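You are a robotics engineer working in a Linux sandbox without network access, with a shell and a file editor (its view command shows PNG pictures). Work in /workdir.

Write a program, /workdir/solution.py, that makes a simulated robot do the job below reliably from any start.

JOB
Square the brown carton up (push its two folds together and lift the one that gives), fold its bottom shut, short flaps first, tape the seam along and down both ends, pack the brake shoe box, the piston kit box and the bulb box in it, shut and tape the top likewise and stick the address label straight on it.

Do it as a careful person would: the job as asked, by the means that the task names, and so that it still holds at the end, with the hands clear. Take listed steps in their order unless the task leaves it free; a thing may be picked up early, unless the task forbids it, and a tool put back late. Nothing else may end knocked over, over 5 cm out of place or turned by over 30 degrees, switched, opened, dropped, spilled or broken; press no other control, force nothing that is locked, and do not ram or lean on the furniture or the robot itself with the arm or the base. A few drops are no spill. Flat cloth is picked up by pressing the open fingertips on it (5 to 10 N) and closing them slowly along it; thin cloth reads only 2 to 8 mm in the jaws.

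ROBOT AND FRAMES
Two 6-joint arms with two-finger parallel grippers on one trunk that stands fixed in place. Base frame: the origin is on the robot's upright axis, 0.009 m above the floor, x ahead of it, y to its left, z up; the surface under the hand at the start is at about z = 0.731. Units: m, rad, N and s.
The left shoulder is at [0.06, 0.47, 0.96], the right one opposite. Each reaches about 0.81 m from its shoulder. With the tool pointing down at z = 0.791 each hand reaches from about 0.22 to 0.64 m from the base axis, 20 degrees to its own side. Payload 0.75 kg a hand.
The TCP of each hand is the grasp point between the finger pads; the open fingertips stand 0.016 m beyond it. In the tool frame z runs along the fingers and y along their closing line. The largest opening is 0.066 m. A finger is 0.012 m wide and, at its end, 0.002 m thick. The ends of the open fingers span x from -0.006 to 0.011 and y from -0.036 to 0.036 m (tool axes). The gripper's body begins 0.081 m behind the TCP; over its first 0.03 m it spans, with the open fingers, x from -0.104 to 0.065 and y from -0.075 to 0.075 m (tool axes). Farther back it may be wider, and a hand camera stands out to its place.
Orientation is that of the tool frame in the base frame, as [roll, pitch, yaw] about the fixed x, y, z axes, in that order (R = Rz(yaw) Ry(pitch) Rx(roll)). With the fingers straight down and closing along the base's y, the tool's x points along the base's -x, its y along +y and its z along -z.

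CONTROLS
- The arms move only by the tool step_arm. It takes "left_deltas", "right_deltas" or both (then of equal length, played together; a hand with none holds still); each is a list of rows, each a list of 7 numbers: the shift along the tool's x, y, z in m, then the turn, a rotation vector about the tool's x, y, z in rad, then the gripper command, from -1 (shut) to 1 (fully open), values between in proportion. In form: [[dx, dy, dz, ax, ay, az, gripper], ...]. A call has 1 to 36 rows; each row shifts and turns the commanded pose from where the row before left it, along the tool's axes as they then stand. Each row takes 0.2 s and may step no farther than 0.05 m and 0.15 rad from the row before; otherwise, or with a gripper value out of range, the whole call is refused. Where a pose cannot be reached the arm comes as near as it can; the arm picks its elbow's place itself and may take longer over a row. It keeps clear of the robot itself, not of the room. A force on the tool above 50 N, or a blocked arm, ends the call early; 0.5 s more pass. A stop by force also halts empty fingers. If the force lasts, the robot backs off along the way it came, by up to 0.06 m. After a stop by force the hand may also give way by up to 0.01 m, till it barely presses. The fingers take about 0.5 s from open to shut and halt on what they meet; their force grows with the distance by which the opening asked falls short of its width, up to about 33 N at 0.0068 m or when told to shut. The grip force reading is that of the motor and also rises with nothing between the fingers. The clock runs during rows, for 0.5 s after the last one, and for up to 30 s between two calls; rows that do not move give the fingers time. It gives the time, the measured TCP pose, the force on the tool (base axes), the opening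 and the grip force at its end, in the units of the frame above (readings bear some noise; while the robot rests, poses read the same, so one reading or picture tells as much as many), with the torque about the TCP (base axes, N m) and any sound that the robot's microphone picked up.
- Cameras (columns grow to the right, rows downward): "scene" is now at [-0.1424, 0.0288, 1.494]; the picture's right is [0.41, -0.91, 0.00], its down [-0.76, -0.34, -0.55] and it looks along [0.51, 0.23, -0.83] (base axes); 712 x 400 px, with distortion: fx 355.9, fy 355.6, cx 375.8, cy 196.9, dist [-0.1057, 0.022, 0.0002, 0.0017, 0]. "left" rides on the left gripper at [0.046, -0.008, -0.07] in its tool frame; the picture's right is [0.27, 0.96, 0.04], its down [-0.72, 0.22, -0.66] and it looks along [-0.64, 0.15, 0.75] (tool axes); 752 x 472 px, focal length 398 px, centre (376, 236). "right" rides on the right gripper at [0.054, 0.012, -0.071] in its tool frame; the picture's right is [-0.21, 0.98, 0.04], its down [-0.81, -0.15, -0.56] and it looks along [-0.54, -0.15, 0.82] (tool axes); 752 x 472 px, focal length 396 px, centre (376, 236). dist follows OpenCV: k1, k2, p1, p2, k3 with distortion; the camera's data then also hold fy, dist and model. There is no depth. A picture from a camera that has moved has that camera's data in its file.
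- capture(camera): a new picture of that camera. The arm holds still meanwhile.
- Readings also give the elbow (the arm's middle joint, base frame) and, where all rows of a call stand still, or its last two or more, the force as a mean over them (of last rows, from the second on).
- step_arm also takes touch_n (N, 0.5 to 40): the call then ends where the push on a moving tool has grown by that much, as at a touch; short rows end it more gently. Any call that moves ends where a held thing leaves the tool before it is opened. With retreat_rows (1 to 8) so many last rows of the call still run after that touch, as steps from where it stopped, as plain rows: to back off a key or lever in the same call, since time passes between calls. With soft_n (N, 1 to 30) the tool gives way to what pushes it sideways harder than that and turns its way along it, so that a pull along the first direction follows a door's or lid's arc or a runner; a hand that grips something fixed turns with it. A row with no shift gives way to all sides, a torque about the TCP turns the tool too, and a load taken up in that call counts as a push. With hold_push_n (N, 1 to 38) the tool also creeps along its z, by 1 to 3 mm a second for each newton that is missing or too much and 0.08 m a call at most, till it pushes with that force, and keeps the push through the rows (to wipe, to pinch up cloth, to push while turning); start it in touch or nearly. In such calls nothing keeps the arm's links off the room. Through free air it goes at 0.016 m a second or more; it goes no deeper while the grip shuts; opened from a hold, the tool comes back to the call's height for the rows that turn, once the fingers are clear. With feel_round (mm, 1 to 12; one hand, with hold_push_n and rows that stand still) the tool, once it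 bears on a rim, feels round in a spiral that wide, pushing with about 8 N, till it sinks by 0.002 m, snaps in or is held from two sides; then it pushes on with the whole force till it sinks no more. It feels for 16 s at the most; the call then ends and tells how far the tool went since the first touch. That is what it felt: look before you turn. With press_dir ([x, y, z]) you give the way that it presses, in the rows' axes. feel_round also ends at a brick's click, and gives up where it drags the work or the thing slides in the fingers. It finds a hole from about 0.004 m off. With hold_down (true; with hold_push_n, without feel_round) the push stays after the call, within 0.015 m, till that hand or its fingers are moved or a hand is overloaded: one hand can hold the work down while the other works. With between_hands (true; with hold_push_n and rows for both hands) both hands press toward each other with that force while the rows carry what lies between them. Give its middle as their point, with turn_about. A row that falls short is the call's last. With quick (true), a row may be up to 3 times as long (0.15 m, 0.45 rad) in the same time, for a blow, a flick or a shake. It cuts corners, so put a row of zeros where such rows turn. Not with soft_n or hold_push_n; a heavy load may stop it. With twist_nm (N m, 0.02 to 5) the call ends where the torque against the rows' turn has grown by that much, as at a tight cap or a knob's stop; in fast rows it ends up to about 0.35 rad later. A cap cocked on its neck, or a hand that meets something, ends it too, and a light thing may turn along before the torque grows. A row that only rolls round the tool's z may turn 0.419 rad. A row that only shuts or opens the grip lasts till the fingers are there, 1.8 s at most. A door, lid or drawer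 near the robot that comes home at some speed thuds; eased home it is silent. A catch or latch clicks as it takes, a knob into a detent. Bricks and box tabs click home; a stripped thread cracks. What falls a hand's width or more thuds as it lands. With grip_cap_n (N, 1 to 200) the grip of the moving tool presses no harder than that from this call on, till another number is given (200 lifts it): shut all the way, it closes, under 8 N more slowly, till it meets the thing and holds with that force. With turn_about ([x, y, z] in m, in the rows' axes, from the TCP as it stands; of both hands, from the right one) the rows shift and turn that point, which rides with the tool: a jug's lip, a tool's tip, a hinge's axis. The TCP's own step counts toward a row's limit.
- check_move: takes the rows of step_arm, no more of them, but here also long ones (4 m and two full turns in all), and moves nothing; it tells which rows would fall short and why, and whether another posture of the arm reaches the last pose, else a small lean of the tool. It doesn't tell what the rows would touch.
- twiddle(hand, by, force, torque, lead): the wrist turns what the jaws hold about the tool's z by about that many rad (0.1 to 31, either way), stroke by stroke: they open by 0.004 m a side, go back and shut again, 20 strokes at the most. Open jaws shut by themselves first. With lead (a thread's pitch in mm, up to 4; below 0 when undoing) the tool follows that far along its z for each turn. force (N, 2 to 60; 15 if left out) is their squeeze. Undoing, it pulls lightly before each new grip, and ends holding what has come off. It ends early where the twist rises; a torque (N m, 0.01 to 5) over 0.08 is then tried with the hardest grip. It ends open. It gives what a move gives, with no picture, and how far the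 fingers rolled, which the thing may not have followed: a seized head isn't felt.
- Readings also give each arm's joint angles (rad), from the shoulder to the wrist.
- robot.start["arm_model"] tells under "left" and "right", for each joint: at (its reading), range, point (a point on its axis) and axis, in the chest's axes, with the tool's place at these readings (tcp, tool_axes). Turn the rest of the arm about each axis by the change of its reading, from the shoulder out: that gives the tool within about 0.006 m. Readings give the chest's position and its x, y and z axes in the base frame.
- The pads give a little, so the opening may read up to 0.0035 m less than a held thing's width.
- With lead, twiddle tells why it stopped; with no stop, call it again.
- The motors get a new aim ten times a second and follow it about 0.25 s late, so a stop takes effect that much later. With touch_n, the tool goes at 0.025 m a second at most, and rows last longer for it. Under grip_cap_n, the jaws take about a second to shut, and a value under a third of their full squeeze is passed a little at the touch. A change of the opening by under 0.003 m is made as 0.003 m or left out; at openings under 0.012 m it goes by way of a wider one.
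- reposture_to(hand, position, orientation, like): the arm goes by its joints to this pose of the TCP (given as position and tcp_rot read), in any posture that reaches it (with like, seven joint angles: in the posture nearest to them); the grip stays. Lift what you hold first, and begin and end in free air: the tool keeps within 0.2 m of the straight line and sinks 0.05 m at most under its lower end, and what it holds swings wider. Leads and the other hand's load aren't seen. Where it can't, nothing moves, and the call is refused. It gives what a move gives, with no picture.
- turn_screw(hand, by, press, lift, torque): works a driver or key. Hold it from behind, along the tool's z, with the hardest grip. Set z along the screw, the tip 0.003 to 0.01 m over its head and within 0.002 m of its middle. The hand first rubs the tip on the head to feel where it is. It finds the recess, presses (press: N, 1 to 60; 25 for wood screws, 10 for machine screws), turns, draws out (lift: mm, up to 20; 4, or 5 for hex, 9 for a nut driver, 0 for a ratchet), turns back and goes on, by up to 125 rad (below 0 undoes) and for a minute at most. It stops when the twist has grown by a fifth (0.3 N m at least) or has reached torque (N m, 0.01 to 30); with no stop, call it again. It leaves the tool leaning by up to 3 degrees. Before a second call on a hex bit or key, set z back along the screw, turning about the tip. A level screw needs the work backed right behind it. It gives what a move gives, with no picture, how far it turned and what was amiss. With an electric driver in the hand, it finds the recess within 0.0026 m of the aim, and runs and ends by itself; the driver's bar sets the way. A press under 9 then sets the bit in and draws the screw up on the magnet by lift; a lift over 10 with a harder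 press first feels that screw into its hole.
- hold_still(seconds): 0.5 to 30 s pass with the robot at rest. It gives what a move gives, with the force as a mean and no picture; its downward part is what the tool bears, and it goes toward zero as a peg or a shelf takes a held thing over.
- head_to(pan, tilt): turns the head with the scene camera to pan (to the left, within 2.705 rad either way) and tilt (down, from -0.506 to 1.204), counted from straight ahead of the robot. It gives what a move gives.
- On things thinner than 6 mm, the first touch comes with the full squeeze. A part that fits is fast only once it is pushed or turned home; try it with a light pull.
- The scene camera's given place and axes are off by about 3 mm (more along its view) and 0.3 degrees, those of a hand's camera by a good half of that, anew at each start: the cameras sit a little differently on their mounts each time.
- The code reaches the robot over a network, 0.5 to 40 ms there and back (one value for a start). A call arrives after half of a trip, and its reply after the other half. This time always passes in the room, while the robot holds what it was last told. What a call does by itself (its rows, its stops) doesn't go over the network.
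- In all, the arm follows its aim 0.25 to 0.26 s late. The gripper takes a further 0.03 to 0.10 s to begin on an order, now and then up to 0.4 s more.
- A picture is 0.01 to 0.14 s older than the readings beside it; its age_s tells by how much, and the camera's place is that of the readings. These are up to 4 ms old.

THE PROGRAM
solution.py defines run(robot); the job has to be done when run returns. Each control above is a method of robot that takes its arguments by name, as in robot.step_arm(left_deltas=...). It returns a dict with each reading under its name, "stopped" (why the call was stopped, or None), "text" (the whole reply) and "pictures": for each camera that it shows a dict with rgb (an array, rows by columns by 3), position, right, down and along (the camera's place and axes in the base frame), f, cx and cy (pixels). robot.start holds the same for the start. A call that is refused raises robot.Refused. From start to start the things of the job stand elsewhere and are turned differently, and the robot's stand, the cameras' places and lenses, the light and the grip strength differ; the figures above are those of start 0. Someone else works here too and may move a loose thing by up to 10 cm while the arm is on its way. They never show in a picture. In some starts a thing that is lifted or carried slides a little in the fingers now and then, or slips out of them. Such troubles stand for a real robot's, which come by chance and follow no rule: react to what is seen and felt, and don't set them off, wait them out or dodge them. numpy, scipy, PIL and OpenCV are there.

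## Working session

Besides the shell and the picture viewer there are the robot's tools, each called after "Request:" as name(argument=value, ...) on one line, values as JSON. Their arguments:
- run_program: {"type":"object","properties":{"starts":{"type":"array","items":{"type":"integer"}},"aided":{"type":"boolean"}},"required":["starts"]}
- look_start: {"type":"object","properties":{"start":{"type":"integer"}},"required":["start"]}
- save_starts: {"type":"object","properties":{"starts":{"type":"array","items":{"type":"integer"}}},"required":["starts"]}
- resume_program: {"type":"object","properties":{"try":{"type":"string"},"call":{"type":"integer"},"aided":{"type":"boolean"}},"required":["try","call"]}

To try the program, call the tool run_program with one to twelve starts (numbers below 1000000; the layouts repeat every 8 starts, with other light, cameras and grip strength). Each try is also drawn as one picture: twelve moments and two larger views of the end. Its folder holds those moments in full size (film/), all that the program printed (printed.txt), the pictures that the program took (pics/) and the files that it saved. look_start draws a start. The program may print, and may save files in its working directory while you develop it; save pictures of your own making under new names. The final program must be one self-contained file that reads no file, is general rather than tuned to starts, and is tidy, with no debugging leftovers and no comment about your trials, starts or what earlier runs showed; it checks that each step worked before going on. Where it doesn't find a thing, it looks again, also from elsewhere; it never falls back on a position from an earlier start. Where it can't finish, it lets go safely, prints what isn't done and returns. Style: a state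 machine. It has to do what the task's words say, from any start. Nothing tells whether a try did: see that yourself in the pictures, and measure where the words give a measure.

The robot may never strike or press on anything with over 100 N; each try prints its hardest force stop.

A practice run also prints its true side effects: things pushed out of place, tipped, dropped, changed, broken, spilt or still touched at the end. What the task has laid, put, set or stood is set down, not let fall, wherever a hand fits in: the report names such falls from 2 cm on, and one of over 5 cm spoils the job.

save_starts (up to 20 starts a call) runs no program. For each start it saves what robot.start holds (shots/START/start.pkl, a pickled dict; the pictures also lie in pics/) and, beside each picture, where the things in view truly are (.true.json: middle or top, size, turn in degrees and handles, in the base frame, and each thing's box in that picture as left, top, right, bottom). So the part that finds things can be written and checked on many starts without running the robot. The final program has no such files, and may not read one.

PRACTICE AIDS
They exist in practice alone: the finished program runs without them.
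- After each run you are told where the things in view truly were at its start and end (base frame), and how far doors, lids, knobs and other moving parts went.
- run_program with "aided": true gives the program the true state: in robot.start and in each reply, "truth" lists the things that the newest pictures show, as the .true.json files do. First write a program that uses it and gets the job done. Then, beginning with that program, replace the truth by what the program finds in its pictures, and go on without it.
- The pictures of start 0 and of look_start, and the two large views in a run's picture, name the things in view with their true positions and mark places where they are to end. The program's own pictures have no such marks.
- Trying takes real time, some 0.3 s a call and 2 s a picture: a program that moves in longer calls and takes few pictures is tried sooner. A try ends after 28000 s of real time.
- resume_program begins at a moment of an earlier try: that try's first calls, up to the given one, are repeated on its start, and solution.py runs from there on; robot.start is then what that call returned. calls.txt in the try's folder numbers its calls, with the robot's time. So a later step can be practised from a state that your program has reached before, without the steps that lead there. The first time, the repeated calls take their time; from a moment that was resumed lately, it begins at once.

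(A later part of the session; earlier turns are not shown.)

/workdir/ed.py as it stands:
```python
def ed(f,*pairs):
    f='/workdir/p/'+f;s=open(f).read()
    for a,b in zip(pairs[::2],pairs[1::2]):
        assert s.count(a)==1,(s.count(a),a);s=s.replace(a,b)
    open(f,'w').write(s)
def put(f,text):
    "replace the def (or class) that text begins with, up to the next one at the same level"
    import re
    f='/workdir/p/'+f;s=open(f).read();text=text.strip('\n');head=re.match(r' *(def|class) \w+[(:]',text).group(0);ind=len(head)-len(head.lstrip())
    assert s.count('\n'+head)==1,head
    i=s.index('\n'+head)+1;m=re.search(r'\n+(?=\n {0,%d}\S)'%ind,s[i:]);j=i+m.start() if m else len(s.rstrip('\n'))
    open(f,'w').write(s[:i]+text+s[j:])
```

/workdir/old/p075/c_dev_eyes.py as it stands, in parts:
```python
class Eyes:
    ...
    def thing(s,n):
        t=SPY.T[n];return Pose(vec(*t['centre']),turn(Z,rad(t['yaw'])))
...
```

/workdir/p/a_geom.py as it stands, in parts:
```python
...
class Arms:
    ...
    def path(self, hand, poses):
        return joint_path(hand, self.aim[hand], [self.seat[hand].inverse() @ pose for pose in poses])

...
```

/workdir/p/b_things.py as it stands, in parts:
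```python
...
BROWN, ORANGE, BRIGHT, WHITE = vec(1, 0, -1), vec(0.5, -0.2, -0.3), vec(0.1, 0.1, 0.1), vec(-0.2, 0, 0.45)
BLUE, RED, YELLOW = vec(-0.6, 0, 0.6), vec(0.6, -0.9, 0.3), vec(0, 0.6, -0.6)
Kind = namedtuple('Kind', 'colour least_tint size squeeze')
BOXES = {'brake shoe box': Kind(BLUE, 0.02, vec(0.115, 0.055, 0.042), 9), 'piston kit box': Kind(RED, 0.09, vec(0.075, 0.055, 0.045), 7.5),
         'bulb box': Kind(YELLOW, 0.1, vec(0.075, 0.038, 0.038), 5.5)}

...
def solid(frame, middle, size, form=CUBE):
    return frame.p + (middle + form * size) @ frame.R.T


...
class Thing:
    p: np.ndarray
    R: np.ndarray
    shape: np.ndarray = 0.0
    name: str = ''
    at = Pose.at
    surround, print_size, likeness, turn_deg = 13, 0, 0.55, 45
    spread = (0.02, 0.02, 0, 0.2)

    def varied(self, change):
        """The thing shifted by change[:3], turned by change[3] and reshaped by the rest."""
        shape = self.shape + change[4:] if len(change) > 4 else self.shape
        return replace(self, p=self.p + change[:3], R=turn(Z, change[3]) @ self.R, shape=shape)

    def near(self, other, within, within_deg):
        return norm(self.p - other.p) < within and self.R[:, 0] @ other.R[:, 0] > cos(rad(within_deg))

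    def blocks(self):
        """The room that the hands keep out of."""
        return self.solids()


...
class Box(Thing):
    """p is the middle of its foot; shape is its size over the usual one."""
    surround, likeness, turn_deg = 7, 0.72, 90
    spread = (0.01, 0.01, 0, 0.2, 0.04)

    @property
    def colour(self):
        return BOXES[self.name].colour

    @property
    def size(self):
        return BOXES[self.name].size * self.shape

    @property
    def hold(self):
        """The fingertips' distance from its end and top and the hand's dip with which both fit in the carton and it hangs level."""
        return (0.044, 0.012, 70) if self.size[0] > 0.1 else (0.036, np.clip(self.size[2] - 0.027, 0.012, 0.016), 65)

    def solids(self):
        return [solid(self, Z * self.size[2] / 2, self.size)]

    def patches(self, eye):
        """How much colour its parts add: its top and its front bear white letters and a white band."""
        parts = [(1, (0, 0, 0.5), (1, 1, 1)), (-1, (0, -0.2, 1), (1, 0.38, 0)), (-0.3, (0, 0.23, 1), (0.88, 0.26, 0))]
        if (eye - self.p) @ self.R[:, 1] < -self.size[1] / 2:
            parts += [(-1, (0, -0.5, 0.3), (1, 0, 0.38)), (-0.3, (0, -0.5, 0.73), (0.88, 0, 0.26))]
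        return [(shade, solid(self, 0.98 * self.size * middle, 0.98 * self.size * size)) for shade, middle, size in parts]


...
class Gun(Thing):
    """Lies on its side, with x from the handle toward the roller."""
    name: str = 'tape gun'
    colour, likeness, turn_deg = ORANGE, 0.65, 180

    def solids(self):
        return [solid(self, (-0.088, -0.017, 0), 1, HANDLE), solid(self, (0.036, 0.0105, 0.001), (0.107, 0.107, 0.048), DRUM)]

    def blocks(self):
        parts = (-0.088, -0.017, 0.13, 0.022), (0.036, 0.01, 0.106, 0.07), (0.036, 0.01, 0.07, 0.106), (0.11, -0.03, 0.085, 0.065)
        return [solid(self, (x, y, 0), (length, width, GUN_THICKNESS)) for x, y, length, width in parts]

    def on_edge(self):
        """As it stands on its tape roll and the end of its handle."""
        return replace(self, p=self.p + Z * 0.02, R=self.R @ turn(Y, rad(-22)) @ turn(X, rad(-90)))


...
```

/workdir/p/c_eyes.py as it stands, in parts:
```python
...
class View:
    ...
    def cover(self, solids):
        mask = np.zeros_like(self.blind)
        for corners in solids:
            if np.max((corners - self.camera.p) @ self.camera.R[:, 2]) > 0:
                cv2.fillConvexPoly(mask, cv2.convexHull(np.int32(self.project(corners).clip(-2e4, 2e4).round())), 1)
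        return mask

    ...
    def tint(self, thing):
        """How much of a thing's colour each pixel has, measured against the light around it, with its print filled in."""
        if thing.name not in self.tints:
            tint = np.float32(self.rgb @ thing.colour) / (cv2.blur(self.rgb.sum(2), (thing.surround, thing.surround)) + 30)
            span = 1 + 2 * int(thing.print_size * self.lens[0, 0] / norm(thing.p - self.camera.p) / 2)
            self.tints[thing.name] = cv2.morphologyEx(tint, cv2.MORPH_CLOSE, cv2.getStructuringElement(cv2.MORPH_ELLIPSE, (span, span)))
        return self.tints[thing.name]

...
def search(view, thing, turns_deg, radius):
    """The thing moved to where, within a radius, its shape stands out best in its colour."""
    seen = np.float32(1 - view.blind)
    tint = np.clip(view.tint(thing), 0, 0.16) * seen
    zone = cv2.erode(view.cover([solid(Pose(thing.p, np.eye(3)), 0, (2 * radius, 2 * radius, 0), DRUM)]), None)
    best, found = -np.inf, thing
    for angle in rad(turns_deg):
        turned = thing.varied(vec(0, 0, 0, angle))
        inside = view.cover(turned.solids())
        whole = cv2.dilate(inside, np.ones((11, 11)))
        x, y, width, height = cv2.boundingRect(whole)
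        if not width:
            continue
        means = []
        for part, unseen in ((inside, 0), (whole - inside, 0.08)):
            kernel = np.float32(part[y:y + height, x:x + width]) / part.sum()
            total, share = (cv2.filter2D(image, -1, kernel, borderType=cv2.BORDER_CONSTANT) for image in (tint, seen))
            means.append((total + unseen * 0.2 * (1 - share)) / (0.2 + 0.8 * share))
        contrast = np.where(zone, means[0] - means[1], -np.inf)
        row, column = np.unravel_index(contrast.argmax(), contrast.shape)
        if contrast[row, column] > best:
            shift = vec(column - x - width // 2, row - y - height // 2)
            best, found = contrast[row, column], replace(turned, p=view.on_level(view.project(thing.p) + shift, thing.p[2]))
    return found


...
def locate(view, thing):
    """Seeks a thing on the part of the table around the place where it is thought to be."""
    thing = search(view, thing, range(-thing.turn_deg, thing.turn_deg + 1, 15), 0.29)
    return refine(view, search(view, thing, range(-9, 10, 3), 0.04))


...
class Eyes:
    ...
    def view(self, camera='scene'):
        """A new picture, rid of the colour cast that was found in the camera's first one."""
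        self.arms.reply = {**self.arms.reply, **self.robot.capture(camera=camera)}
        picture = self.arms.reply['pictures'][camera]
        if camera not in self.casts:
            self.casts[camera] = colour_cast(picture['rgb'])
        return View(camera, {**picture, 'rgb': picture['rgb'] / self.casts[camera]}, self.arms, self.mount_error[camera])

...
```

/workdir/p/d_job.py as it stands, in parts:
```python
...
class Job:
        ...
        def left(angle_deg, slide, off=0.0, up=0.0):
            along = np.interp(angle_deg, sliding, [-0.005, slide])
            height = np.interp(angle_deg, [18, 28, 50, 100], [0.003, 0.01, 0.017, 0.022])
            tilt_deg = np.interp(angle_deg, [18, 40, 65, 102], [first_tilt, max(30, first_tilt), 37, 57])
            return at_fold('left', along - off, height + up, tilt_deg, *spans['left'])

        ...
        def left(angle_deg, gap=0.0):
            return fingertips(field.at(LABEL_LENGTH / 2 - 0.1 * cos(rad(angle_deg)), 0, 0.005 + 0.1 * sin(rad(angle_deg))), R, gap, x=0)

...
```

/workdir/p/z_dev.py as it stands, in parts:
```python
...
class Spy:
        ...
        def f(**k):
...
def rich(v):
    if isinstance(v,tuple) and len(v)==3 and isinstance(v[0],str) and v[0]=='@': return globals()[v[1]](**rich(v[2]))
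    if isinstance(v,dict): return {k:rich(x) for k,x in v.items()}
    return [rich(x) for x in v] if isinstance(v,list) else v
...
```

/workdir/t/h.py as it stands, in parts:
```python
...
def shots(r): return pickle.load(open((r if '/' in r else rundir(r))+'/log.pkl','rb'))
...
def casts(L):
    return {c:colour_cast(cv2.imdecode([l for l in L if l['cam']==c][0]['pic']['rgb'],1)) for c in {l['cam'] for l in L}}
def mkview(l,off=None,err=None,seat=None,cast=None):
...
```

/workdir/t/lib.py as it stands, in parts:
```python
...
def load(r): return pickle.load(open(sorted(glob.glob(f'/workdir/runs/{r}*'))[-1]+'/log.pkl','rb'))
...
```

```bash
cd /workdir && grep -n "turn_deg\b" p/*.py | grep -v "def \|turns_deg" | head -20; cat > /tmp/e.py <<'E'
from ed import *
ed('b_things.py',
"surround, print_size, likeness, turn_deg = 13, 0, 0.55, 45","surround, print_size, likeness, turns_deg = 13, 0, 0.55, range(-45, 46, 15)",
"surround, likeness, turn_deg = 7, 0.72, 90","surround, likeness, turns_deg = 7, 0.72, range(-90, 91, 15)",
"colour, likeness, turn_deg = ORANGE, 0.65, 180","colour, likeness, turns_deg = ORANGE, 0.65, range(-180, 180, 5)")
ed('c_eyes.py',
"    thing = search(view, thing, range(-thing.turn_deg, thing.turn_deg + 1, 15), 0.29)\n","    thing = search(view, thing, thing.turns_deg, 0.29)\n",
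'''its shape stands out best in its colour."""''','''its shape stands out best in its colour; dark spots count for less."""''',
"    tint = np.clip(view.tint(thing), 0, 0.16) * seen\n","    tint = np.clip(view.tint(thing), 0, 0.16) * np.minimum(view.rgb.sum(2) / 200, 1) * seen\n")
E
python3 - < /tmp/e.py; grep -n "turn_deg" p/*.py | head; cat > t/ins.py <<'E'
# shows_inside and label values with and without the balance
import os; os.environ['OMP_NUM_THREADS']=os.environ['OPENBLAS_NUM_THREADS']='1'
import sys; sys.path.insert(0,'/workdir/t'); from h import *
from multiprocessing import Pool
cv2.setNumThreads(1)
F=pickle.load(open('/workdir/t/first.pkl','rb'));D={n:F[n][0] for n in F};del F
def job(n):
    L=shots(D[n]);cast=casts(L);out=[]
    for l in L:
        if l['tag']=='check_box' and l['cam']=='scene':
            J=rich(l['job']);c=J['carton'];T={t['name']:t for t in l['truth']};left=[b.name for b in J['boxes']]
            for k,ca in enumerate((None,cast)):
                v=mkview(l,cast=ca);inside=v.cover([solid(c,(0,0.03,-0.005),(0.2,0.08,0))])>0
                for name in BOXES:
                    if name in left: out.append((name,k,name==left[0],n,np.percentile(v.tint(Box(c.p,np.eye(3),1.0,name))[inside],97)))
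    return out
with Pool(2) as p: R=sum(p.map(job,sorted(D)),[])
for name in BOXES:
    for k in (0,1):
        a=sorted((r[4],r[3]) for r in R if r[:3]==(name,k,True));b=sorted((r[4],r[3]) for r in R if r[:3]==(name,k,False))
        print(name,k,len(a),'in',*['%.3f(%d)'%x for x in a[:4]],'med %.3f'%a[len(a)//2][0],'out',*['%.3f(%d)'%x for x in b[-3:]])
E
time python3 t/ins.py
```

```text
p/b_things.py:80:    surround, print_size, likeness, turn_deg = 13, 0, 0.55, 45
p/b_things.py:157:    surround, likeness, turn_deg = 7, 0.72, 90
p/b_things.py:188:    colour, likeness, turn_deg = ORANGE, 0.65, 180
p/c_eyes.py:213:    thing = search(view, thing, range(-thing.turn_deg, thing.turn_deg + 1, 15), 0.29)
brake shoe box 0 75 in -0.084(104) -0.082(72) -0.080(71) -0.079(108) med 0.096 out -0.016(2038) -0.007(70) -0.004(102)
brake shoe box 1 75 in -0.086(113) -0.086(72) -0.083(71) -0.082(121) med 0.086 out -0.030(86) -0.023(78) -0.019(94)
piston kit box 0 70 in 0.015(66) 0.018(73) 0.022(71) 0.025(92) med 0.149 out 0.042(58) 0.043(108) 0.044(108)
piston kit box 1 70 in 0.012(92) 0.014(66) 0.022(71) 0.022(73) med 0.150 out 0.031(108) 0.032(108) 0.033(108)
bulb box 0 71 in 0.037(58) 0.047(84) 0.055(79) 0.055(79) med 0.145 out 0.069(81) 0.069(57) 0.069(57)
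bulb box 1 71 in 0.050(79) 0.050(79) 0.050(75) 0.052(58) med 0.147 out 0.067(72) 0.067(72) 0.069(92)
real	0m13.137s
user	0m17.729s
sys	0m3.050s
```

```bash
cd /workdir && cat >> t/ins.py <<'E'
for name in BOXES:
    for k in (0,1):
        a=sorted((r[4],r[3]) for r in R if r[:2]==(name,k));th=BOXES[name].least_tint
        print(name,k,th,*['%.3f(%d)'%x for x in a if x[0]<th][-3:],'|',*['%.3f(%d)'%x for x in a if x[0]>th][:4])
E
python3 t/ins.py | tail -6; ./mk2 -q -t 6
```

```text
brake shoe box 0 0.02 -0.016(2038) -0.007(70) -0.004(102) | 0.051(94) 0.058(85) 0.062(78) 0.063(81)
brake shoe box 1 0.02 -0.030(86) -0.023(78) -0.019(94) | 0.066(94) 0.067(77) 0.067(85) 0.067(58)
piston kit box 0 0.09 0.042(58) 0.043(108) 0.044(108) | 0.110(77) 0.112(97) 0.114(119) 0.117(105)
piston kit box 1 0.09 0.031(108) 0.032(108) 0.033(108) | 0.123(97) 0.125(63) 0.128(58) 0.129(73)
bulb box 0 0.1 0.069(81) 0.069(57) 0.069(57) | 0.115(58) 0.118(101) 0.121(94) 0.123(109)
bulb box 1 0.1 0.067(72) 0.067(72) 0.069(92) | 0.121(77) 0.123(69) 0.124(94) 0.126(82)
built 2039 lines
```

```bash
cd /workdir && cat > /tmp/e.py <<'E'
from ed import *
ed('b_things.py',"Kind(RED, 0.09,","Kind(RED, 0.08,","Kind(YELLOW, 0.1,","Kind(YELLOW, 0.095,")
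E
python3 - < /tmp/e.py; ./mk2 -q -t 6
```

```text
built 2039 lines
```

Request:
run_program(starts=[130,131,113,56], aided=true)

```text
start 130: the program ran to its end; ended at 1630 s after 857 calls; force stops 0; side effects: none; picture: runs/171_start130/film.png
truly, at the start (base frame, m): brown carton middle [0.442, -0.044, 0.735], turned -92.0 degrees; brake shoe box middle [0.481, 0.22, 0.755], turned -77.0 degrees; brown carton inside top [0.398, -0.042, 0.812], turned -92.0 degrees; piston kit box middle [0.571, 0.183, 0.756], turned -102.0 degrees; bulb box middle [0.65, 0.227, 0.753], turned -93.0 degrees; address label middle [0.742, 0.218, 0.809], turned -97.0 degrees; brown carton left bottom flap middle [0.359, -0.005, 0.742], turned to 0.0 degrees (shut 90.0, open 0.0); brown carton front bottom flap middle [0.353, -0.04, 0.735], turned to 0.0 degrees (shut 90.0, open 0.0); brown carton left wall middle [0.444, -0.009, 0.742], turned to 2.0 degrees (shut 90.0, open 0.0); brown carton back bottom flap middle [0.347, -0.19, 0.744], turned to 0.0 degrees (shut 90.0, open 0.0); brown carton back wall middle [0.436, -0.194, 0.744], turned to 178.0 degrees (shut 90.0, open 0.0); brown carton left top flap middle [0.528, -0.013, 0.742], turned to 0.0 degrees (shut 90.0, open 0.0); brown carton front top flap middle [0.531, -0.048, 0.735], turned to 0.0 degrees (shut 90.0, open 0.0); brown carton back top flap middle [0.524, -0.198, 0.744], turned to 0.0 degrees (shut 90.0, open 0.0); label feeder middle [0.767, 0.215, 0.771], turned -97.0 degrees
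truly, at the end (base frame, m): address label middle [0.443, -0.102, 0.838], turned -145.0 degrees; brown carton back top flap middle [0.39, -0.14, 0.836], turned to 90.2 degrees (shut 90.0, open 0.0); brown carton right top flap middle [0.462, -0.18, 0.833], turned to 90.0 degrees (shut 90.0, open 0.0); brown carton back wall middle [0.358, -0.161, 0.786], turned to 91.0 degrees (shut 90.0, open 0.0); brown carton right wall middle [0.483, -0.211, 0.786], turned to 89.0 degrees (shut 90.0, open 0.0); brown carton front top flap middle [0.453, -0.096, 0.836], turned to 90.3 degrees (shut 90.0, open 0.0); brown carton left top flap middle [0.382, -0.056, 0.833], turned to 90.0 degrees (shut 90.0, open 0.0); red tape gun middle [0.526, -0.426, 0.762], turned -32.0 degrees
truly, parts that move: brown carton left bottom flap turns from 90 (shut) to 0 (open) degrees: 0 at the start, -0.4 to 130.2 on the way, 89.8 at the end; brown carton front bottom flap turns from 90 (shut) to 0 (open) degrees: 0 at the start, 0 to 90.3 on the way, 90 at the end; brown carton left wall turns from 90 (shut) to 0 (open) degrees: 2 at the start, 2 to 135 on the way, 89 at the end; brown carton back bottom flap turns from 90 (shut) to 0 (open) degrees: 0 at the start, -0.2 to 90.3 on the way, 90 at the end; brown carton back wall turns from 90 (shut) to 0 (open) degrees: 178 at the start, 45 to 178 on the way, 91 at the end; brown carton left top flap turns from 90 (shut) to 0 (open) degrees: 0 at the start, 0 to 121.6 on the way, 90 at the end; brown carton front top flap turns from 90 (shut) to 0 (open) degrees: 0 at the start, -1.2 to 90.3 on the way, 90.3 at the end; brown carton back top flap turns from 90 (shut) to 0 (open) degrees: 0 at the start, -2.3 to 90.3 on the way, 90.2 at the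 end
pick_box: stopped in row 10 (left hand): the held thing left the tool; the commanded pose is now the measured one
check_label: the label does not lie straight on the lid
check_label: the label does not lie straight on the lid
check_label: the label does not lie straight on the lid
check_label: the label does not lie straight on the lid
check_label: the label does not lie straight on the lid
Not done: stick the label on

start 131: the program ran to its end; ended at 1194 s after 586 calls; force stops 0; side effects: none; picture: runs/171_start131/film.png
truly, at the start (base frame, m): brown carton middle [0.428, 0.043, 0.735], turned -87.0 degrees; brake shoe box middle [0.302, 0.265, 0.755], turned -77.0 degrees; brown carton inside top [0.383, 0.041, 0.811], turned -87.0 degrees; piston kit box middle [0.388, 0.317, 0.757], turned -77.0 degrees; bulb box middle [0.465, 0.276, 0.753], turned -92.0 degrees; address label middle [0.573, 0.283, 0.808], turned -82.0 degrees; brown carton front bottom flap middle [0.339, 0.038, 0.735], turned to 0.0 degrees (shut 90.0, open 0.0); brown carton left bottom flap middle [0.341, 0.074, 0.741], turned to 0.0 degrees (shut 90.0, open 0.0); brown carton back bottom flap middle [0.348, -0.111, 0.744], turned to 0.0 degrees (shut 90.0, open 0.0); brown carton left wall middle [0.426, 0.078, 0.741], turned to 2.0 degrees (shut 90.0, open 0.0); brown carton back wall middle [0.436, -0.106, 0.744], turned to 178.0 degrees (shut 90.0, open 0.0); brown carton left top flap middle [0.511, 0.083, 0.741], turned to 0.0 degrees (shut 90.0, open 0.0); brown carton front top flap middle [0.517, 0.048, 0.735], turned to 0.0 degrees (shut 90.0, open 0.0); brown carton back top flap middle [0.525, -0.101, 0.744], turned to 0.0 degrees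 (shut 90.0, open 0.0); label feeder middle [0.598, 0.287, 0.77], turned -82.0 degrees; carton leaflet middle [0.701, -0.019, 0.866], turned -90.0 degrees
truly, at the end (base frame, m): brown carton middle [0.48, -0.081, 0.785], turned -60.0 degrees; address label middle [0.437, -0.106, 0.838], turned -150.0 degrees; brown carton right top flap middle [0.45, -0.184, 0.832], turned to 90.0 degrees (shut 90.0, open 0.0); brown carton back top flap middle [0.381, -0.14, 0.836], turned to 90.2 degrees (shut 90.0, open 0.0); brown carton back wall middle [0.348, -0.159, 0.785], turned to 90.6 degrees (shut 90.0, open 0.0); brown carton right wall middle [0.47, -0.217, 0.785], turned to 89.4 degrees (shut 90.0, open 0.0); brown carton front top flap middle [0.447, -0.1, 0.836], turned to 90.3 degrees (shut 90.0, open 0.0); red tape gun middle [0.507, -0.349, 0.762], turned -5.0 degrees; brown carton left top flap middle [0.377, -0.056, 0.832], turned to 90.0 degrees (shut 90.0, open 0.0)
truly, parts that move: brown carton front bottom flap turns from 90 (shut) to 0 (open) degrees: 0 at the start, 0 to 90.3 on the way, 90 at the end; brown carton left bottom flap turns from 90 (shut) to 0 (open) degrees: 0 at the start, 0 to 130.5 on the way, 89.9 at the end; brown carton back bottom flap turns from 90 (shut) to 0 (open) degrees: 0 at the start, -0.8 to 90.3 on the way, 90 at the end; brown carton left wall turns from 90 (shut) to 0 (open) degrees: 2 at the start, 2 to 135 on the way, 89.4 at the end; brown carton back wall turns from 90 (shut) to 0 (open) degrees: 178 at the start, 45 to 178 on the way, 90.6 at the end; brown carton left top flap turns from 90 (shut) to 0 (open) degrees: 0 at the start, 0 to 122 on the way, 90 at the end; brown carton front top flap turns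 from 90 (shut) to 0 (open) degrees: 0 at the start, -1.4 to 90.3 on the way, 90.3 at the end; brown carton back top flap turns from 90 (shut) to 0 (open) degrees: 0 at the start, -1.2 to 90.3 on the way, 90.2 at the end

start 113: the program ran to its end; ended at 1220 s after 588 calls; force stops 0; side effects: none; picture: runs/171_start113/film.png
truly, at the start (base frame, m): brake shoe box middle [0.297, 0.317, 0.769], turned -70.0 degrees; brown carton inside top [0.302, 0.033, 0.827], turned -64.0 degrees; piston kit box middle [0.38, 0.297, 0.77], turned -79.0 degrees; bulb box middle [0.448, 0.305, 0.767], turned -91.0 degrees; address label middle [0.546, 0.308, 0.824], turned -106.0 degrees; brown carton left wall middle [0.326, 0.084, 0.757], turned to 2.0 degrees (shut 90.0, open 0.0); brown carton back wall middle [0.408, -0.082, 0.759], turned to 178.0 degrees (shut 90.0, open 0.0); brown carton front bottom flap middle [0.262, 0.014, 0.75], turned to 0.0 degrees (shut 90.0, open 0.0); brown carton left bottom flap middle [0.25, 0.047, 0.757], turned to 0.0 degrees (shut 90.0, open 0.0); brown carton front top flap middle [0.422, 0.092, 0.75], turned to 0.0 degrees (shut 90.0, open 0.0); brown carton back bottom flap middle [0.328, -0.121, 0.759], turned to 0.0 degrees (shut 90.0, open 0.0); brown carton left top flap middle [0.403, 0.122, 0.757], turned to 0.0 degrees (shut 90.0, open 0.0); brown carton back top flap middle [0.488, -0.042, 0.759], turned to 0.0 degrees (shut 90.0, open 0.0); carton leaflet middle [0.689, -0.02, 0.881], turned -89.0 degrees; label feeder middle [0.571, 0.301, 0.786], turned -106.0 degrees; red tape gun middle [0.474, -0.348, 0.777], turned 41.0 degrees
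truly, at the end (base frame, m): address label middle [0.444, -0.081, 0.853], turned -145.0 degrees; brown carton right top flap middle [0.462, -0.16, 0.848], turned to 90.0 degrees (shut 90.0, open 0.0); brown carton back top flap middle [0.389, -0.121, 0.851], turned to 90.2 degrees (shut 90.0, open 0.0); red tape gun middle [0.476, -0.351, 0.777], turned 42.0 degrees; brown carton back wall middle [0.357, -0.143, 0.801], turned to 90.4 degrees (shut 90.0, open 0.0); brown carton right wall middle [0.484, -0.191, 0.801], turned to 89.6 degrees (shut 90.0, open 0.0); brown carton front top flap middle [0.452, -0.077, 0.851], turned to 90.3 degrees (shut 90.0, open 0.0); brown carton left top flap middle [0.379, -0.038, 0.848], turned to 90.0 degrees (shut 90.0, open 0.0); label feeder middle [0.571, 0.301, 0.786], turned -106.0 degrees
truly, parts that move: brown carton left wall turns from 90 (shut) to 0 (open) degrees: 2 at the start, 2 to 134.5 on the way, 89.6 at the end; brown carton back wall turns from 90 (shut) to 0 (open) degrees: 178 at the start, 45.5 to 178 on the way, 90.4 at the end; brown carton front bottom flap turns from 90 (shut) to 0 (open) degrees: 0 at the start, -1 to 90.3 on the way, 90 at the end; brown carton left bottom flap turns from 90 (shut) to 0 (open) degrees: 0 at the start, 0 to 128 on the way, 89.8 at the end; brown carton front top flap turns from 90 (shut) to 0 (open) degrees: 0 at the start, -1.1 to 90.3 on the way, 90.3 at the end; brown carton back bottom flap turns from 90 (shut) to 0 (open) degrees: 0 at the start, -1.5 to 90.3 on the way, 90 at the end; brown carton left top flap turns from 90 (shut) to 0 (open) degrees: 0 at the start, 0 to 121.3 on the way, 90 at the end; brown carton back top flap turns from 90 (shut) to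 0 (open) degrees: 0 at the start, -1.7 to 90.3 on the way, 90.2 at the end

start 56: the program ran to its end; ended at 332 s after 185 calls; force stops 2, the hardest at 70 N; side effects: none; picture: runs/171_start56/film.png
truly, at the start (base frame, m): brown carton middle [0.451, -0.078, 0.733], turned -102.0 degrees; brake shoe box middle [0.369, 0.165, 0.751], turned -101.0 degrees; brown carton inside top [0.407, -0.068, 0.81], turned -102.0 degrees; piston kit box middle [0.481, 0.194, 0.752], turned -119.0 degrees; bulb box middle [0.538, 0.12, 0.749], turned -104.0 degrees; address label middle [0.648, 0.125, 0.806], turned -102.0 degrees; brown carton back bottom flap middle [0.333, -0.205, 0.742], turned to 0.0 degrees (shut 90.0, open 0.0); brown carton front bottom flap middle [0.364, -0.059, 0.733], turned to 0.0 degrees (shut 90.0, open 0.0); brown carton left bottom flap middle [0.375, -0.025, 0.74], turned to 0.0 degrees (shut 90.0, open 0.0); brown carton back wall middle [0.42, -0.224, 0.742], turned to 178.0 degrees (shut 90.0, open 0.0); brown carton left wall middle [0.459, -0.043, 0.74], turned to 2.0 degrees (shut 90.0, open 0.0); brown carton back top flap middle [0.506, -0.243, 0.742], turned to 0.0 degrees (shut 90.0, open 0.0); brown carton front top flap middle [0.538, -0.096, 0.733], turned to 0.0 degrees (shut 90.0, open 0.0); brown carton left top flap middle [0.542, -0.061, 0.74], turned to 0.0 degrees (shut 90.0, open 0.0); red tape gun middle [0.403, -0.457, 0.76], turned -69.0 degrees; carton leaflet middle [0.722, -0.213, 0.864], turned -102.0 degrees
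truly, at the end (base frame, m): brake shoe box middle [0.369, 0.165, 0.751], turned -101.0 degrees; brown carton inside top [0.431, -0.127, 0.833], turned -93.0 degrees; piston kit box middle [0.481, 0.194, 0.752], turned -119.0 degrees; bulb box middle [0.538, 0.12, 0.749], turned -104.0 degrees; address label middle [0.648, 0.125, 0.806], turned -102.0 degrees; brown carton back bottom flap middle [0.371, -0.277, 0.779], turned to -1.3 degrees (shut 90.0, open 0.0); brown carton back wall middle [0.459, -0.282, 0.767], turned to 178.0 degrees (shut 90.0, open 0.0); red tape gun middle [0.408, -0.457, 0.76], turned -67.0 degrees; brown carton front bottom flap middle [0.377, -0.127, 0.762], turned to -0.5 degrees (shut 90.0, open 0.0); brown carton back top flap middle [0.547, -0.286, 0.756], turned to -0.6 degrees (shut 90.0, open 0.0); brown carton left bottom flap middle [0.384, -0.092, 0.767], turned to 0.4 degrees (shut 90.0, open 0.0)
truly, parts that move: brown carton back bottom flap turns from 90 (shut) to 0 (open) degrees: 0 at the start, -1.5 to 0.3 on the way, -1.3 at the end; brown carton front bottom flap turns from 90 (shut) to 0 (open) degrees: 0 at the start, -0.5 to 0 on the way, -0.5 at the end; brown carton left bottom flap turns from 90 (shut) to 0 (open) degrees: 0 at the start, 0 to 0.4 on the way, 0.4 at the end; brown carton back wall turns from 90 (shut) to 0 (open) degrees: 178 at the start, 177.9 to 178 on the way, 178 at the end; brown carton left wall turns from 90 (shut) to 0 (open) degrees: 2 at the start, 2 to 2.1 on the way, 2 at the end; brown carton back top flap turns from 90 (shut) to 0 (open) degrees: 0 at the start, -0.6 to 0 on the way, -0.6 at the end; brown carton front top flap turns from 90 (shut) to 0 (open) degrees: 0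 at the start, 0 to 1.7 on the way, 1.6 at the end; brown carton left top flap turns from 90 (shut) to 0 (open) degrees: 0 at the start, -1.3 to 0 on the way, -1.2 at the end
square: the carton has come up flat
square: the fingers have slipped off a fold
square: stopped in row 6 (right hand): the arm was blocked (hand on something outside); the commanded pose is now the measured one
square: stopped in row 24 (left hand): the force on the tool passed its limit at 70 N (the readings are from after the stop); the commanded pose is now the measured one
square: stopped in row 2 (right hand): the force on the tool passed its limit at 50 N (the readings are from after the stop); the commanded pose is now the measured one
Not done: square the carton up; shut and tape the bottom; pack the boxes; shut and tape the top; stick the label on
```

```bash
cd /workdir && cut -c1-260 runs/171_start56/log.txt | head -60; sed -n 279,400p p/d_job.py
```

```text
== 0 survey call 0 t=0
shares 97,100,98,99,100,83,97,99,95,99,97,98,94,82,94,99,96,96
  [18] look tape (407,-459,759,-69) by(-61,42,-69) 0 0.90 l(330,354,1121) lag(1,1,-1) F(7,-4,4) w66 r(332,-347,1120) lag(0,0,1) F(0,1,-6) w66 | sq2
  [19] look brake(396,163,730,79) by(-92,14,79) 49 0.85 | sq2
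  [20] look pisto(480,194,730,-119) by(-8,44,-119) 53 0.97 | sq2
  [21] look bulb (537,120,730,-103) by(49,-30,-103) 55 0.97 | sq2
  [22] look label(647,127,806,-12) by(9,-53,-12) 0 1.00 | sq2
== 1 square call 49 t=72
  [24] look carto(438,-150,737,-102) by(0,0,0) 2,1,1,0,2,2 0.97 | sq2
{'left': (0, 0.053), 'right': (0.018, 0.02)} 0.08999999999999998 18
  [25] look carto(437,-150,737,-102) by(-1,0,0) 2,2,2,0,2,2 0.96 l(477,45,827) lag(1,-1,0) F(-11,10,2) w53 r(415,-347,825) lag(-1,-1,-2) F(3,0,4) w20 | sq2 confirm
  given -0.0016
  given -0.0091
  [25] TROUBLE the carton has come up flat l(479,48,750) lag(-14,-22,8) F(16,0,-6) w52 r(418,-330,809) lag(0,15,5) F(-4,-17,-5) w20 |
== 2 recover call 62 t=98
== 3 check_square call 74 t=123
  [26] look carto(439,-168,739,-95) by(1,-18,7) 4,5,-1,8,-2,1 0.67 l(330,351,1120) lag(0,-1,0) F(7,-4,3) w66 r(330,-351,1118) lag(0,1,2) F(1,0,-6) w20 | sq2
== 4 square call 75 t=123
  [27] look carto(439,-168,739,-94) by(0,0,0) 4,5,-1,8,-5,1 0.66 | sq2
{'left': (0, 0.053), 'right': (0.01, 0.036)} 0.06 18
  [28] look carto(439,-170,739,-95) by(0,-2,0) 4,4,-2,8,-5,1 0.67 l(454,30,829) lag(1,0,-2) F(-2,2,2) w53 r(434,-365,827) lag(0,-3,-2) F(1,1,4) w36 | sq2 confirm
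  given 0.0053
  given 0.0117
  [28] TROUBLE the fingers have slipped off a fold l(449,23,758) lag(-5,-8,1) F(11,-5,-3) w53 r(435,-339,813) lag(-3,7,1) F(0,-7,-5) w36 |
== 5 recover call 88 t=148
== 6 check_square call 100 t=172
  [29] look carto(438,-168,740,-93) by(-1,0,1) 4,4,-2,9,-10,2 0.66 l(329,352,1122) lag(1,-2,-2) F(7,-3,5) w66 r(329,-351,1119) lag(1,1,1) F(2,0,-4) w36 | sq2
== 7 square call 101 t=172
  [30] look carto(438,-170,740,-93) by(0,-1,0) 4,4,-2,9,-10,1 0.70 | sq2
{'left': (0, 0.053), 'right': (0.01, 0.036)} 0.06 18
  [31] look carto(437,-170,740,-94) by(-1,0,0) 5,3,-1,7,-10,2 0.68 l(447,30,826) lag(2,-2,1) F(-9,10,2) w53 r(437,-369,824) lag(0,0,0) F(1,1,4) w36 | sq2 confirm
  given 0.0063
  given 0.0101
  [31] 80 l(456,-14,762) lag(-13,-21,-1) F(-8,29,20) w55 r(452,-331,900) lag(-14,33,-8) F(-8,-30,13) w36 |
  STOP 116 stopped in row 6 (right hand): the arm was blocked (hand on something outside); the commanded pose is now the measured one
  [31] TROUBLE stopped in row 6 (right hand): the arm was blocked (hand on something outside); the commanded pose is now the measured one l(458,-14,761) lag(0,0,0) F(3,-1,0) w53 r(466,-340,900) lag(1,0,1) F(1,0,-1) w36 |
== 8 recover call 118 t=206
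== 9 check_square call 130 t=229
  [32] look carto(456,-187,743,-91) by(18,-18,2) 6,11,12,-6,-32,2 0.64 l(329,350,1120) lag(1,0,0) F(6,-3,3) w66 r(331,-350,1121) lag(-1,0,-1) F(9,3,4) w36 | sq2
== 10 square call 131 t=229
  [33] look carto(456,-188,743,-91) by(0,-1,0) 6,11,12,-5,-42,4 0.63 | sq2
{'left': (0, 0.053), 'right': (-0.018, 0.02)} 0.06 18
  [34] look carto(458,-196,741,-89) by(2,-7,1) 6,10,10,-3,-42,5 0.62 l(458,11,825) lag(0,-1,2) F(-10,10,2) w53 r(437,-387,824) lag(0,0,0) F(3,1,4) w20 | sq2 confirm
  given 0.0085
  given 0.0043
  STOP 145 stopped in row 24 (left hand): the force on the tool passed its limit at 70 N (the readings are from after the stop); the commanded pose is now the measured one
  [34] TROUBLE stopped in row 24 (left hand): the force on the tool passed its limit at 70 N (the readings are from after the stop); the commanded pose is now the measured one l(471,-16,750) lag(0,0,0) F(0,1,-1) w55 r(447,-353,905) lag(0,0,0) F(4,0,0) w20 |
== 11 recover call 147 t=260
== 12 check_square call 159 t=284
  [35] look carto(459,-213,739,-93) by(3,-24,-2) 4,20,24,-21,-40,2 0.77 l(330,350,1121) lag(0,0,-1) F(8,-3,3) w66 r(331,-349,1122) lag(-1,-1,-2) F(5,2,0) w20 | sq2 br2
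== 13 square call 160 t=284
  [36] look carto(459,-213,740,-93) by(0,0,0) 4,20,24,-21,-39,2 0.78 | sq2 br2
{'left': (0, 0.053), 'right': (-0.018, 0.02)} 0.06 22
  [37] look carto(459,-212,740,-93) by(0,0,0) 4,20,24,-21,-36,1 0.71 l(468,-12,825) lag(0,-1,2) F(-11,12,2) w53 r(431,-410,824) lag(1,-1,-1) F(3,0,5) w20 | sq2 br2 tf2 confirm
  STOP 170 stopped in row 2 (right hand): the force on the tool passed its limit at 50 N (the readings are from after the stop); the commanded pose is now the measured one
  [37] TROUBLE stopped in row 2 (right hand): the force on the tool passed its limit at 50 N (the readings are from after the stop); the commanded pose is now the measured one l(471,-13,750) lag(0,0,0) F(0,0,0) w53 r(446,-398,760) lag(0,0,0) F(-2,0,2) w20 |
== 14 recover call 172 t=304
== 15 give_up call 184 t=330
== 16 done call 185 t=332
    def square(self):
        """Pushes the folds together, lifts the right one and takes it well past upright, since the card springs back."""
        arms, carton, blocks = self.arms, self.look(), self.blocks()
        u, foot = carton.R[:, 0], carton.wall(NEAR).at(0, -CARD / 2, 0)
        start = 2.7 if carton.shape[0] < rad(10) else deg(carton.shape[0])
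        sliding = max(28, start), 78

        def at_fold(hand, along, height, tilt_deg, aside, gap):
            outward = SIDE[hand] * u
            spot = foot + outward * LENGTH / 2 + u * along + np.cross(Z, u) * aside + Z * height
            return fingertips(spot, axes(dipped(-outward, 90 - tilt_deg), outward), gap, x=-0.004)

        spans = {hand: max(FOLD_SPANS, key=lambda span: min(0.003, room(hand, at_fold(hand, along, 0.008, 22, *span), blocks)))
                 for hand, along in zip(HANDS, (-0.005, WIDTH + 0.005))}
        first_tilt = max(range(18, 33, 2),
                         key=lambda tilt_deg: min(0.018, spare_reach('left', at_fold('left', 0, 0, tilt_deg, *spans['left']))))

        def left(angle_deg, slide, off=0.0, up=0.0):
            along = np.interp(angle_deg, sliding, [-0.005, slide])
            height = np.interp(angle_deg, [18, 28, 50, 100], [0.003, 0.01, 0.017, 0.022])
            tilt_deg = np.interp(angle_deg, [18, 40, 65, 102], [first_tilt, max(30, first_tilt), 37, 57])
            return at_fold('left', along - off, height + up, tilt_deg, *spans['left'])

        def right(angle_deg, slide, off=0.0, up=0.0):
            along, height = WIDTH * level(rad(angle_deg))[:2] + 0.002 * level(rad(angle_deg / 2))[:2]
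            along += np.interp(angle_deg, sliding, [-0.008, slide])
            height += np.interp(angle_deg, [10, 40], [self.fold_height, CARD])
            tilt_deg = np.interp(angle_deg, [60, 90, 105, 135], [25, 10, 0, -12]) - np.interp(off, [0, 0.011], [0, 5])
            return at_fold('right', along + off, height + up, tilt_deg, *spans['right'])

        def margin(slide):
            return min(0.005, room('left', left(78, slide), []), room('left', left(102, slide, 0.012), blocks),
                       room('right', right(135, slide), []))

        slide = max([*np.arange(0.06, 0.151, 0.01), 0.04, 0.02, 0], key=margin)
        log(spans, slide, first_tilt)  #D

        def opened(angle_deg, share=1.0, hands=HANDS, behind=0.0):
            angle = rad(angle_deg)
            push = share * np.interp(angle_deg, [12, 24, 50], [20, 10, 7])
            force = -u * (push * cos(angle) + 1.5 * sin(angle)) - Z * push * sin(angle)
            brace = -u * (force @ u) - Z * np.interp(angle_deg, [15, 26], [5 + 6 * share, 0])
            poses = {'left': (left(angle_deg, slide), brace), 'right': (right(angle_deg, slide - behind), force)}
            return {hand: arms.pressing(hand, *poses[hand]) for hand in hands}

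        arms.swing(left=[left(start, 0, 0, 0.08), left(102, slide)], right=right(start, 0, 0.011, 0.07))
        self.eyes.confirm(carton)
        arms.line(0.01, left(start, 0), right(start, 0, 0.011), rest=2)
        arms.line(0.005, **opened(start, 0, ['left']))
        self.other_stances = [carton.varied(vec(*u * slide, 0, angle - carton.shape[0], 0, 0, 0, 0, 0)) for angle in rad([25, 50, 83])]
        up = 0
        for off in (0.008, 0.005, 0.002, -0.001, -0.003):
            up += 0.6 * (right(start, 0).p - arms.pose('right').p)[2]
            arms.line(0.005, right=right(start, 0, off, up))
        arms.sweep(lambda s: opened(start, s), 10)
        for angle_deg in (start + 12, start + 24):
            arms.sweep(lambda s: opened(angle_deg - 12 * (1 - s)), 7)
            given = (arms.pose('left').p - left(angle_deg, slide).p - arms.pose('right').p + right(angle_deg, slide).p) @ u
            log('  given', round(given, 4))  #D
            if not -0.0045 < given < 0.011:
                self.fold_height -= 0.001 * np.sign(given)
                raise Trouble('the fingers have slipped off a fold' if given > 0 else 'the carton has come up flat')
        arms.sweep(lambda s: opened(np.interp(s, [0, 1], [start + 24, 80])), 25)
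        note('80')  #D
        behind = (left(80, slide).p - arms.pose('left').p) @ u
        arms.sweep(lambda s: opened(80 + 22 * s, behind=behind * s), 12)
        note('102', 'scene', behind)  #D
        arms.line(0.004, left(102, slide, 0.012))
        note('off')  #D
        arms.line(0.01, left(102, slide, 0.03, 0.06))
        arms.line(0.025, left(40, slide, 0.17, 0.2))
        note('gone')  #D
        arms.sweep(lambda s: opened(102 + 34 * s, hands=['right'], behind=behind), 16)
        note('136')  #D
        arms.sweep(lambda s: {'right': right(136 - 30 * s, slide - behind, 0, 0.035 * s)}, 14, rest=4)
        arms.line(0.025, right=right(60, slide, 0, 0.12))
        arms.swing(**PARK)
        require(self.look().shape[0] > rad(60), 'the carton has sprung back')
        return 'check_square'

    def check_square(self):
        if self.look().shape[0] < rad(60):
            return 'square'
        self.steps_done, self.other_stances = 1, []
        return 'stand'

    def stand(self):
        self.carry(STAND_PLACE, (0, 13, 13, 0.033), (-90, -8, -13, 0.012), self.work_needs)
        return 'true_up'

    def true_up(self):
        """Squeezes the ends square, as the short flaps jam in a tube that is a few degrees out."""
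        arms, carton = self.arms, self.look()

        def hands(clearance, up=0.0):
            poses = clamp(carton.at(0, 0, 0.01 + up), heading(carton.R[:, 0]), 0, (10, 10), clearance, WIDE)
            return {hand: replace(pose, R=turn(Z, rad(2)) @ pose.R) for hand, pose in poses.items()}

        arms.swing(**hands(0.04, 0.1))
        arms.line(**hands(0.015))
        arms.line(0.003, **hands(0))
        arms.line(0.003, **{hand: arms.pressing(hand, pose, -SIDE[hand] * carton.R[:, 0] * 8) for hand, pose in hands(0).items()}, rest=3)
        note('true')  #D
        arms.line(0.003, **hands(0))
        arms.line(0.005, **hands(0.02))
        arms.line(**hands(0.04, 0.1))
        arms.swing(**PARK)
        self.carton = replace(carton, shape=vec(np.pi / 2, *carton.shape[1:]))
        return 'fold_short'

    def work_needs(self, carton):
        carton = carton if self.upright else carton.varied(FOLDING_DRIFT)
        holding = [steady(carton.lid(), 0.03), on_far_flap(carton, 90, 0, 0.052, 0)]
        turning = [] if self.upright else [clamp(carton.at(0, -0.035, 0.015), heading(carton.R[:, 0]), 75, (12, 12), 0.015)['left']]
        taping = gun_at(carton.lid(), -0.125, -0.025, 72).moved(Y * (GUN_SPARE - 0.015)) @ GUN_GRIP
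        return [('left', pose) for pose in holding + turning] + [('right', taping), ('right', gun_beside(carton, 1, 0.055, 0.03))]

    def free_place(self, carton, place, needs):
        """The carton set down as near to a place as leaves room for it and for the hands' poses that needs() lists."""
        blocks = self.blocks()
        wish, play = np.array(place).T
        foot = np.min(carton.corners()[:, 2])
```

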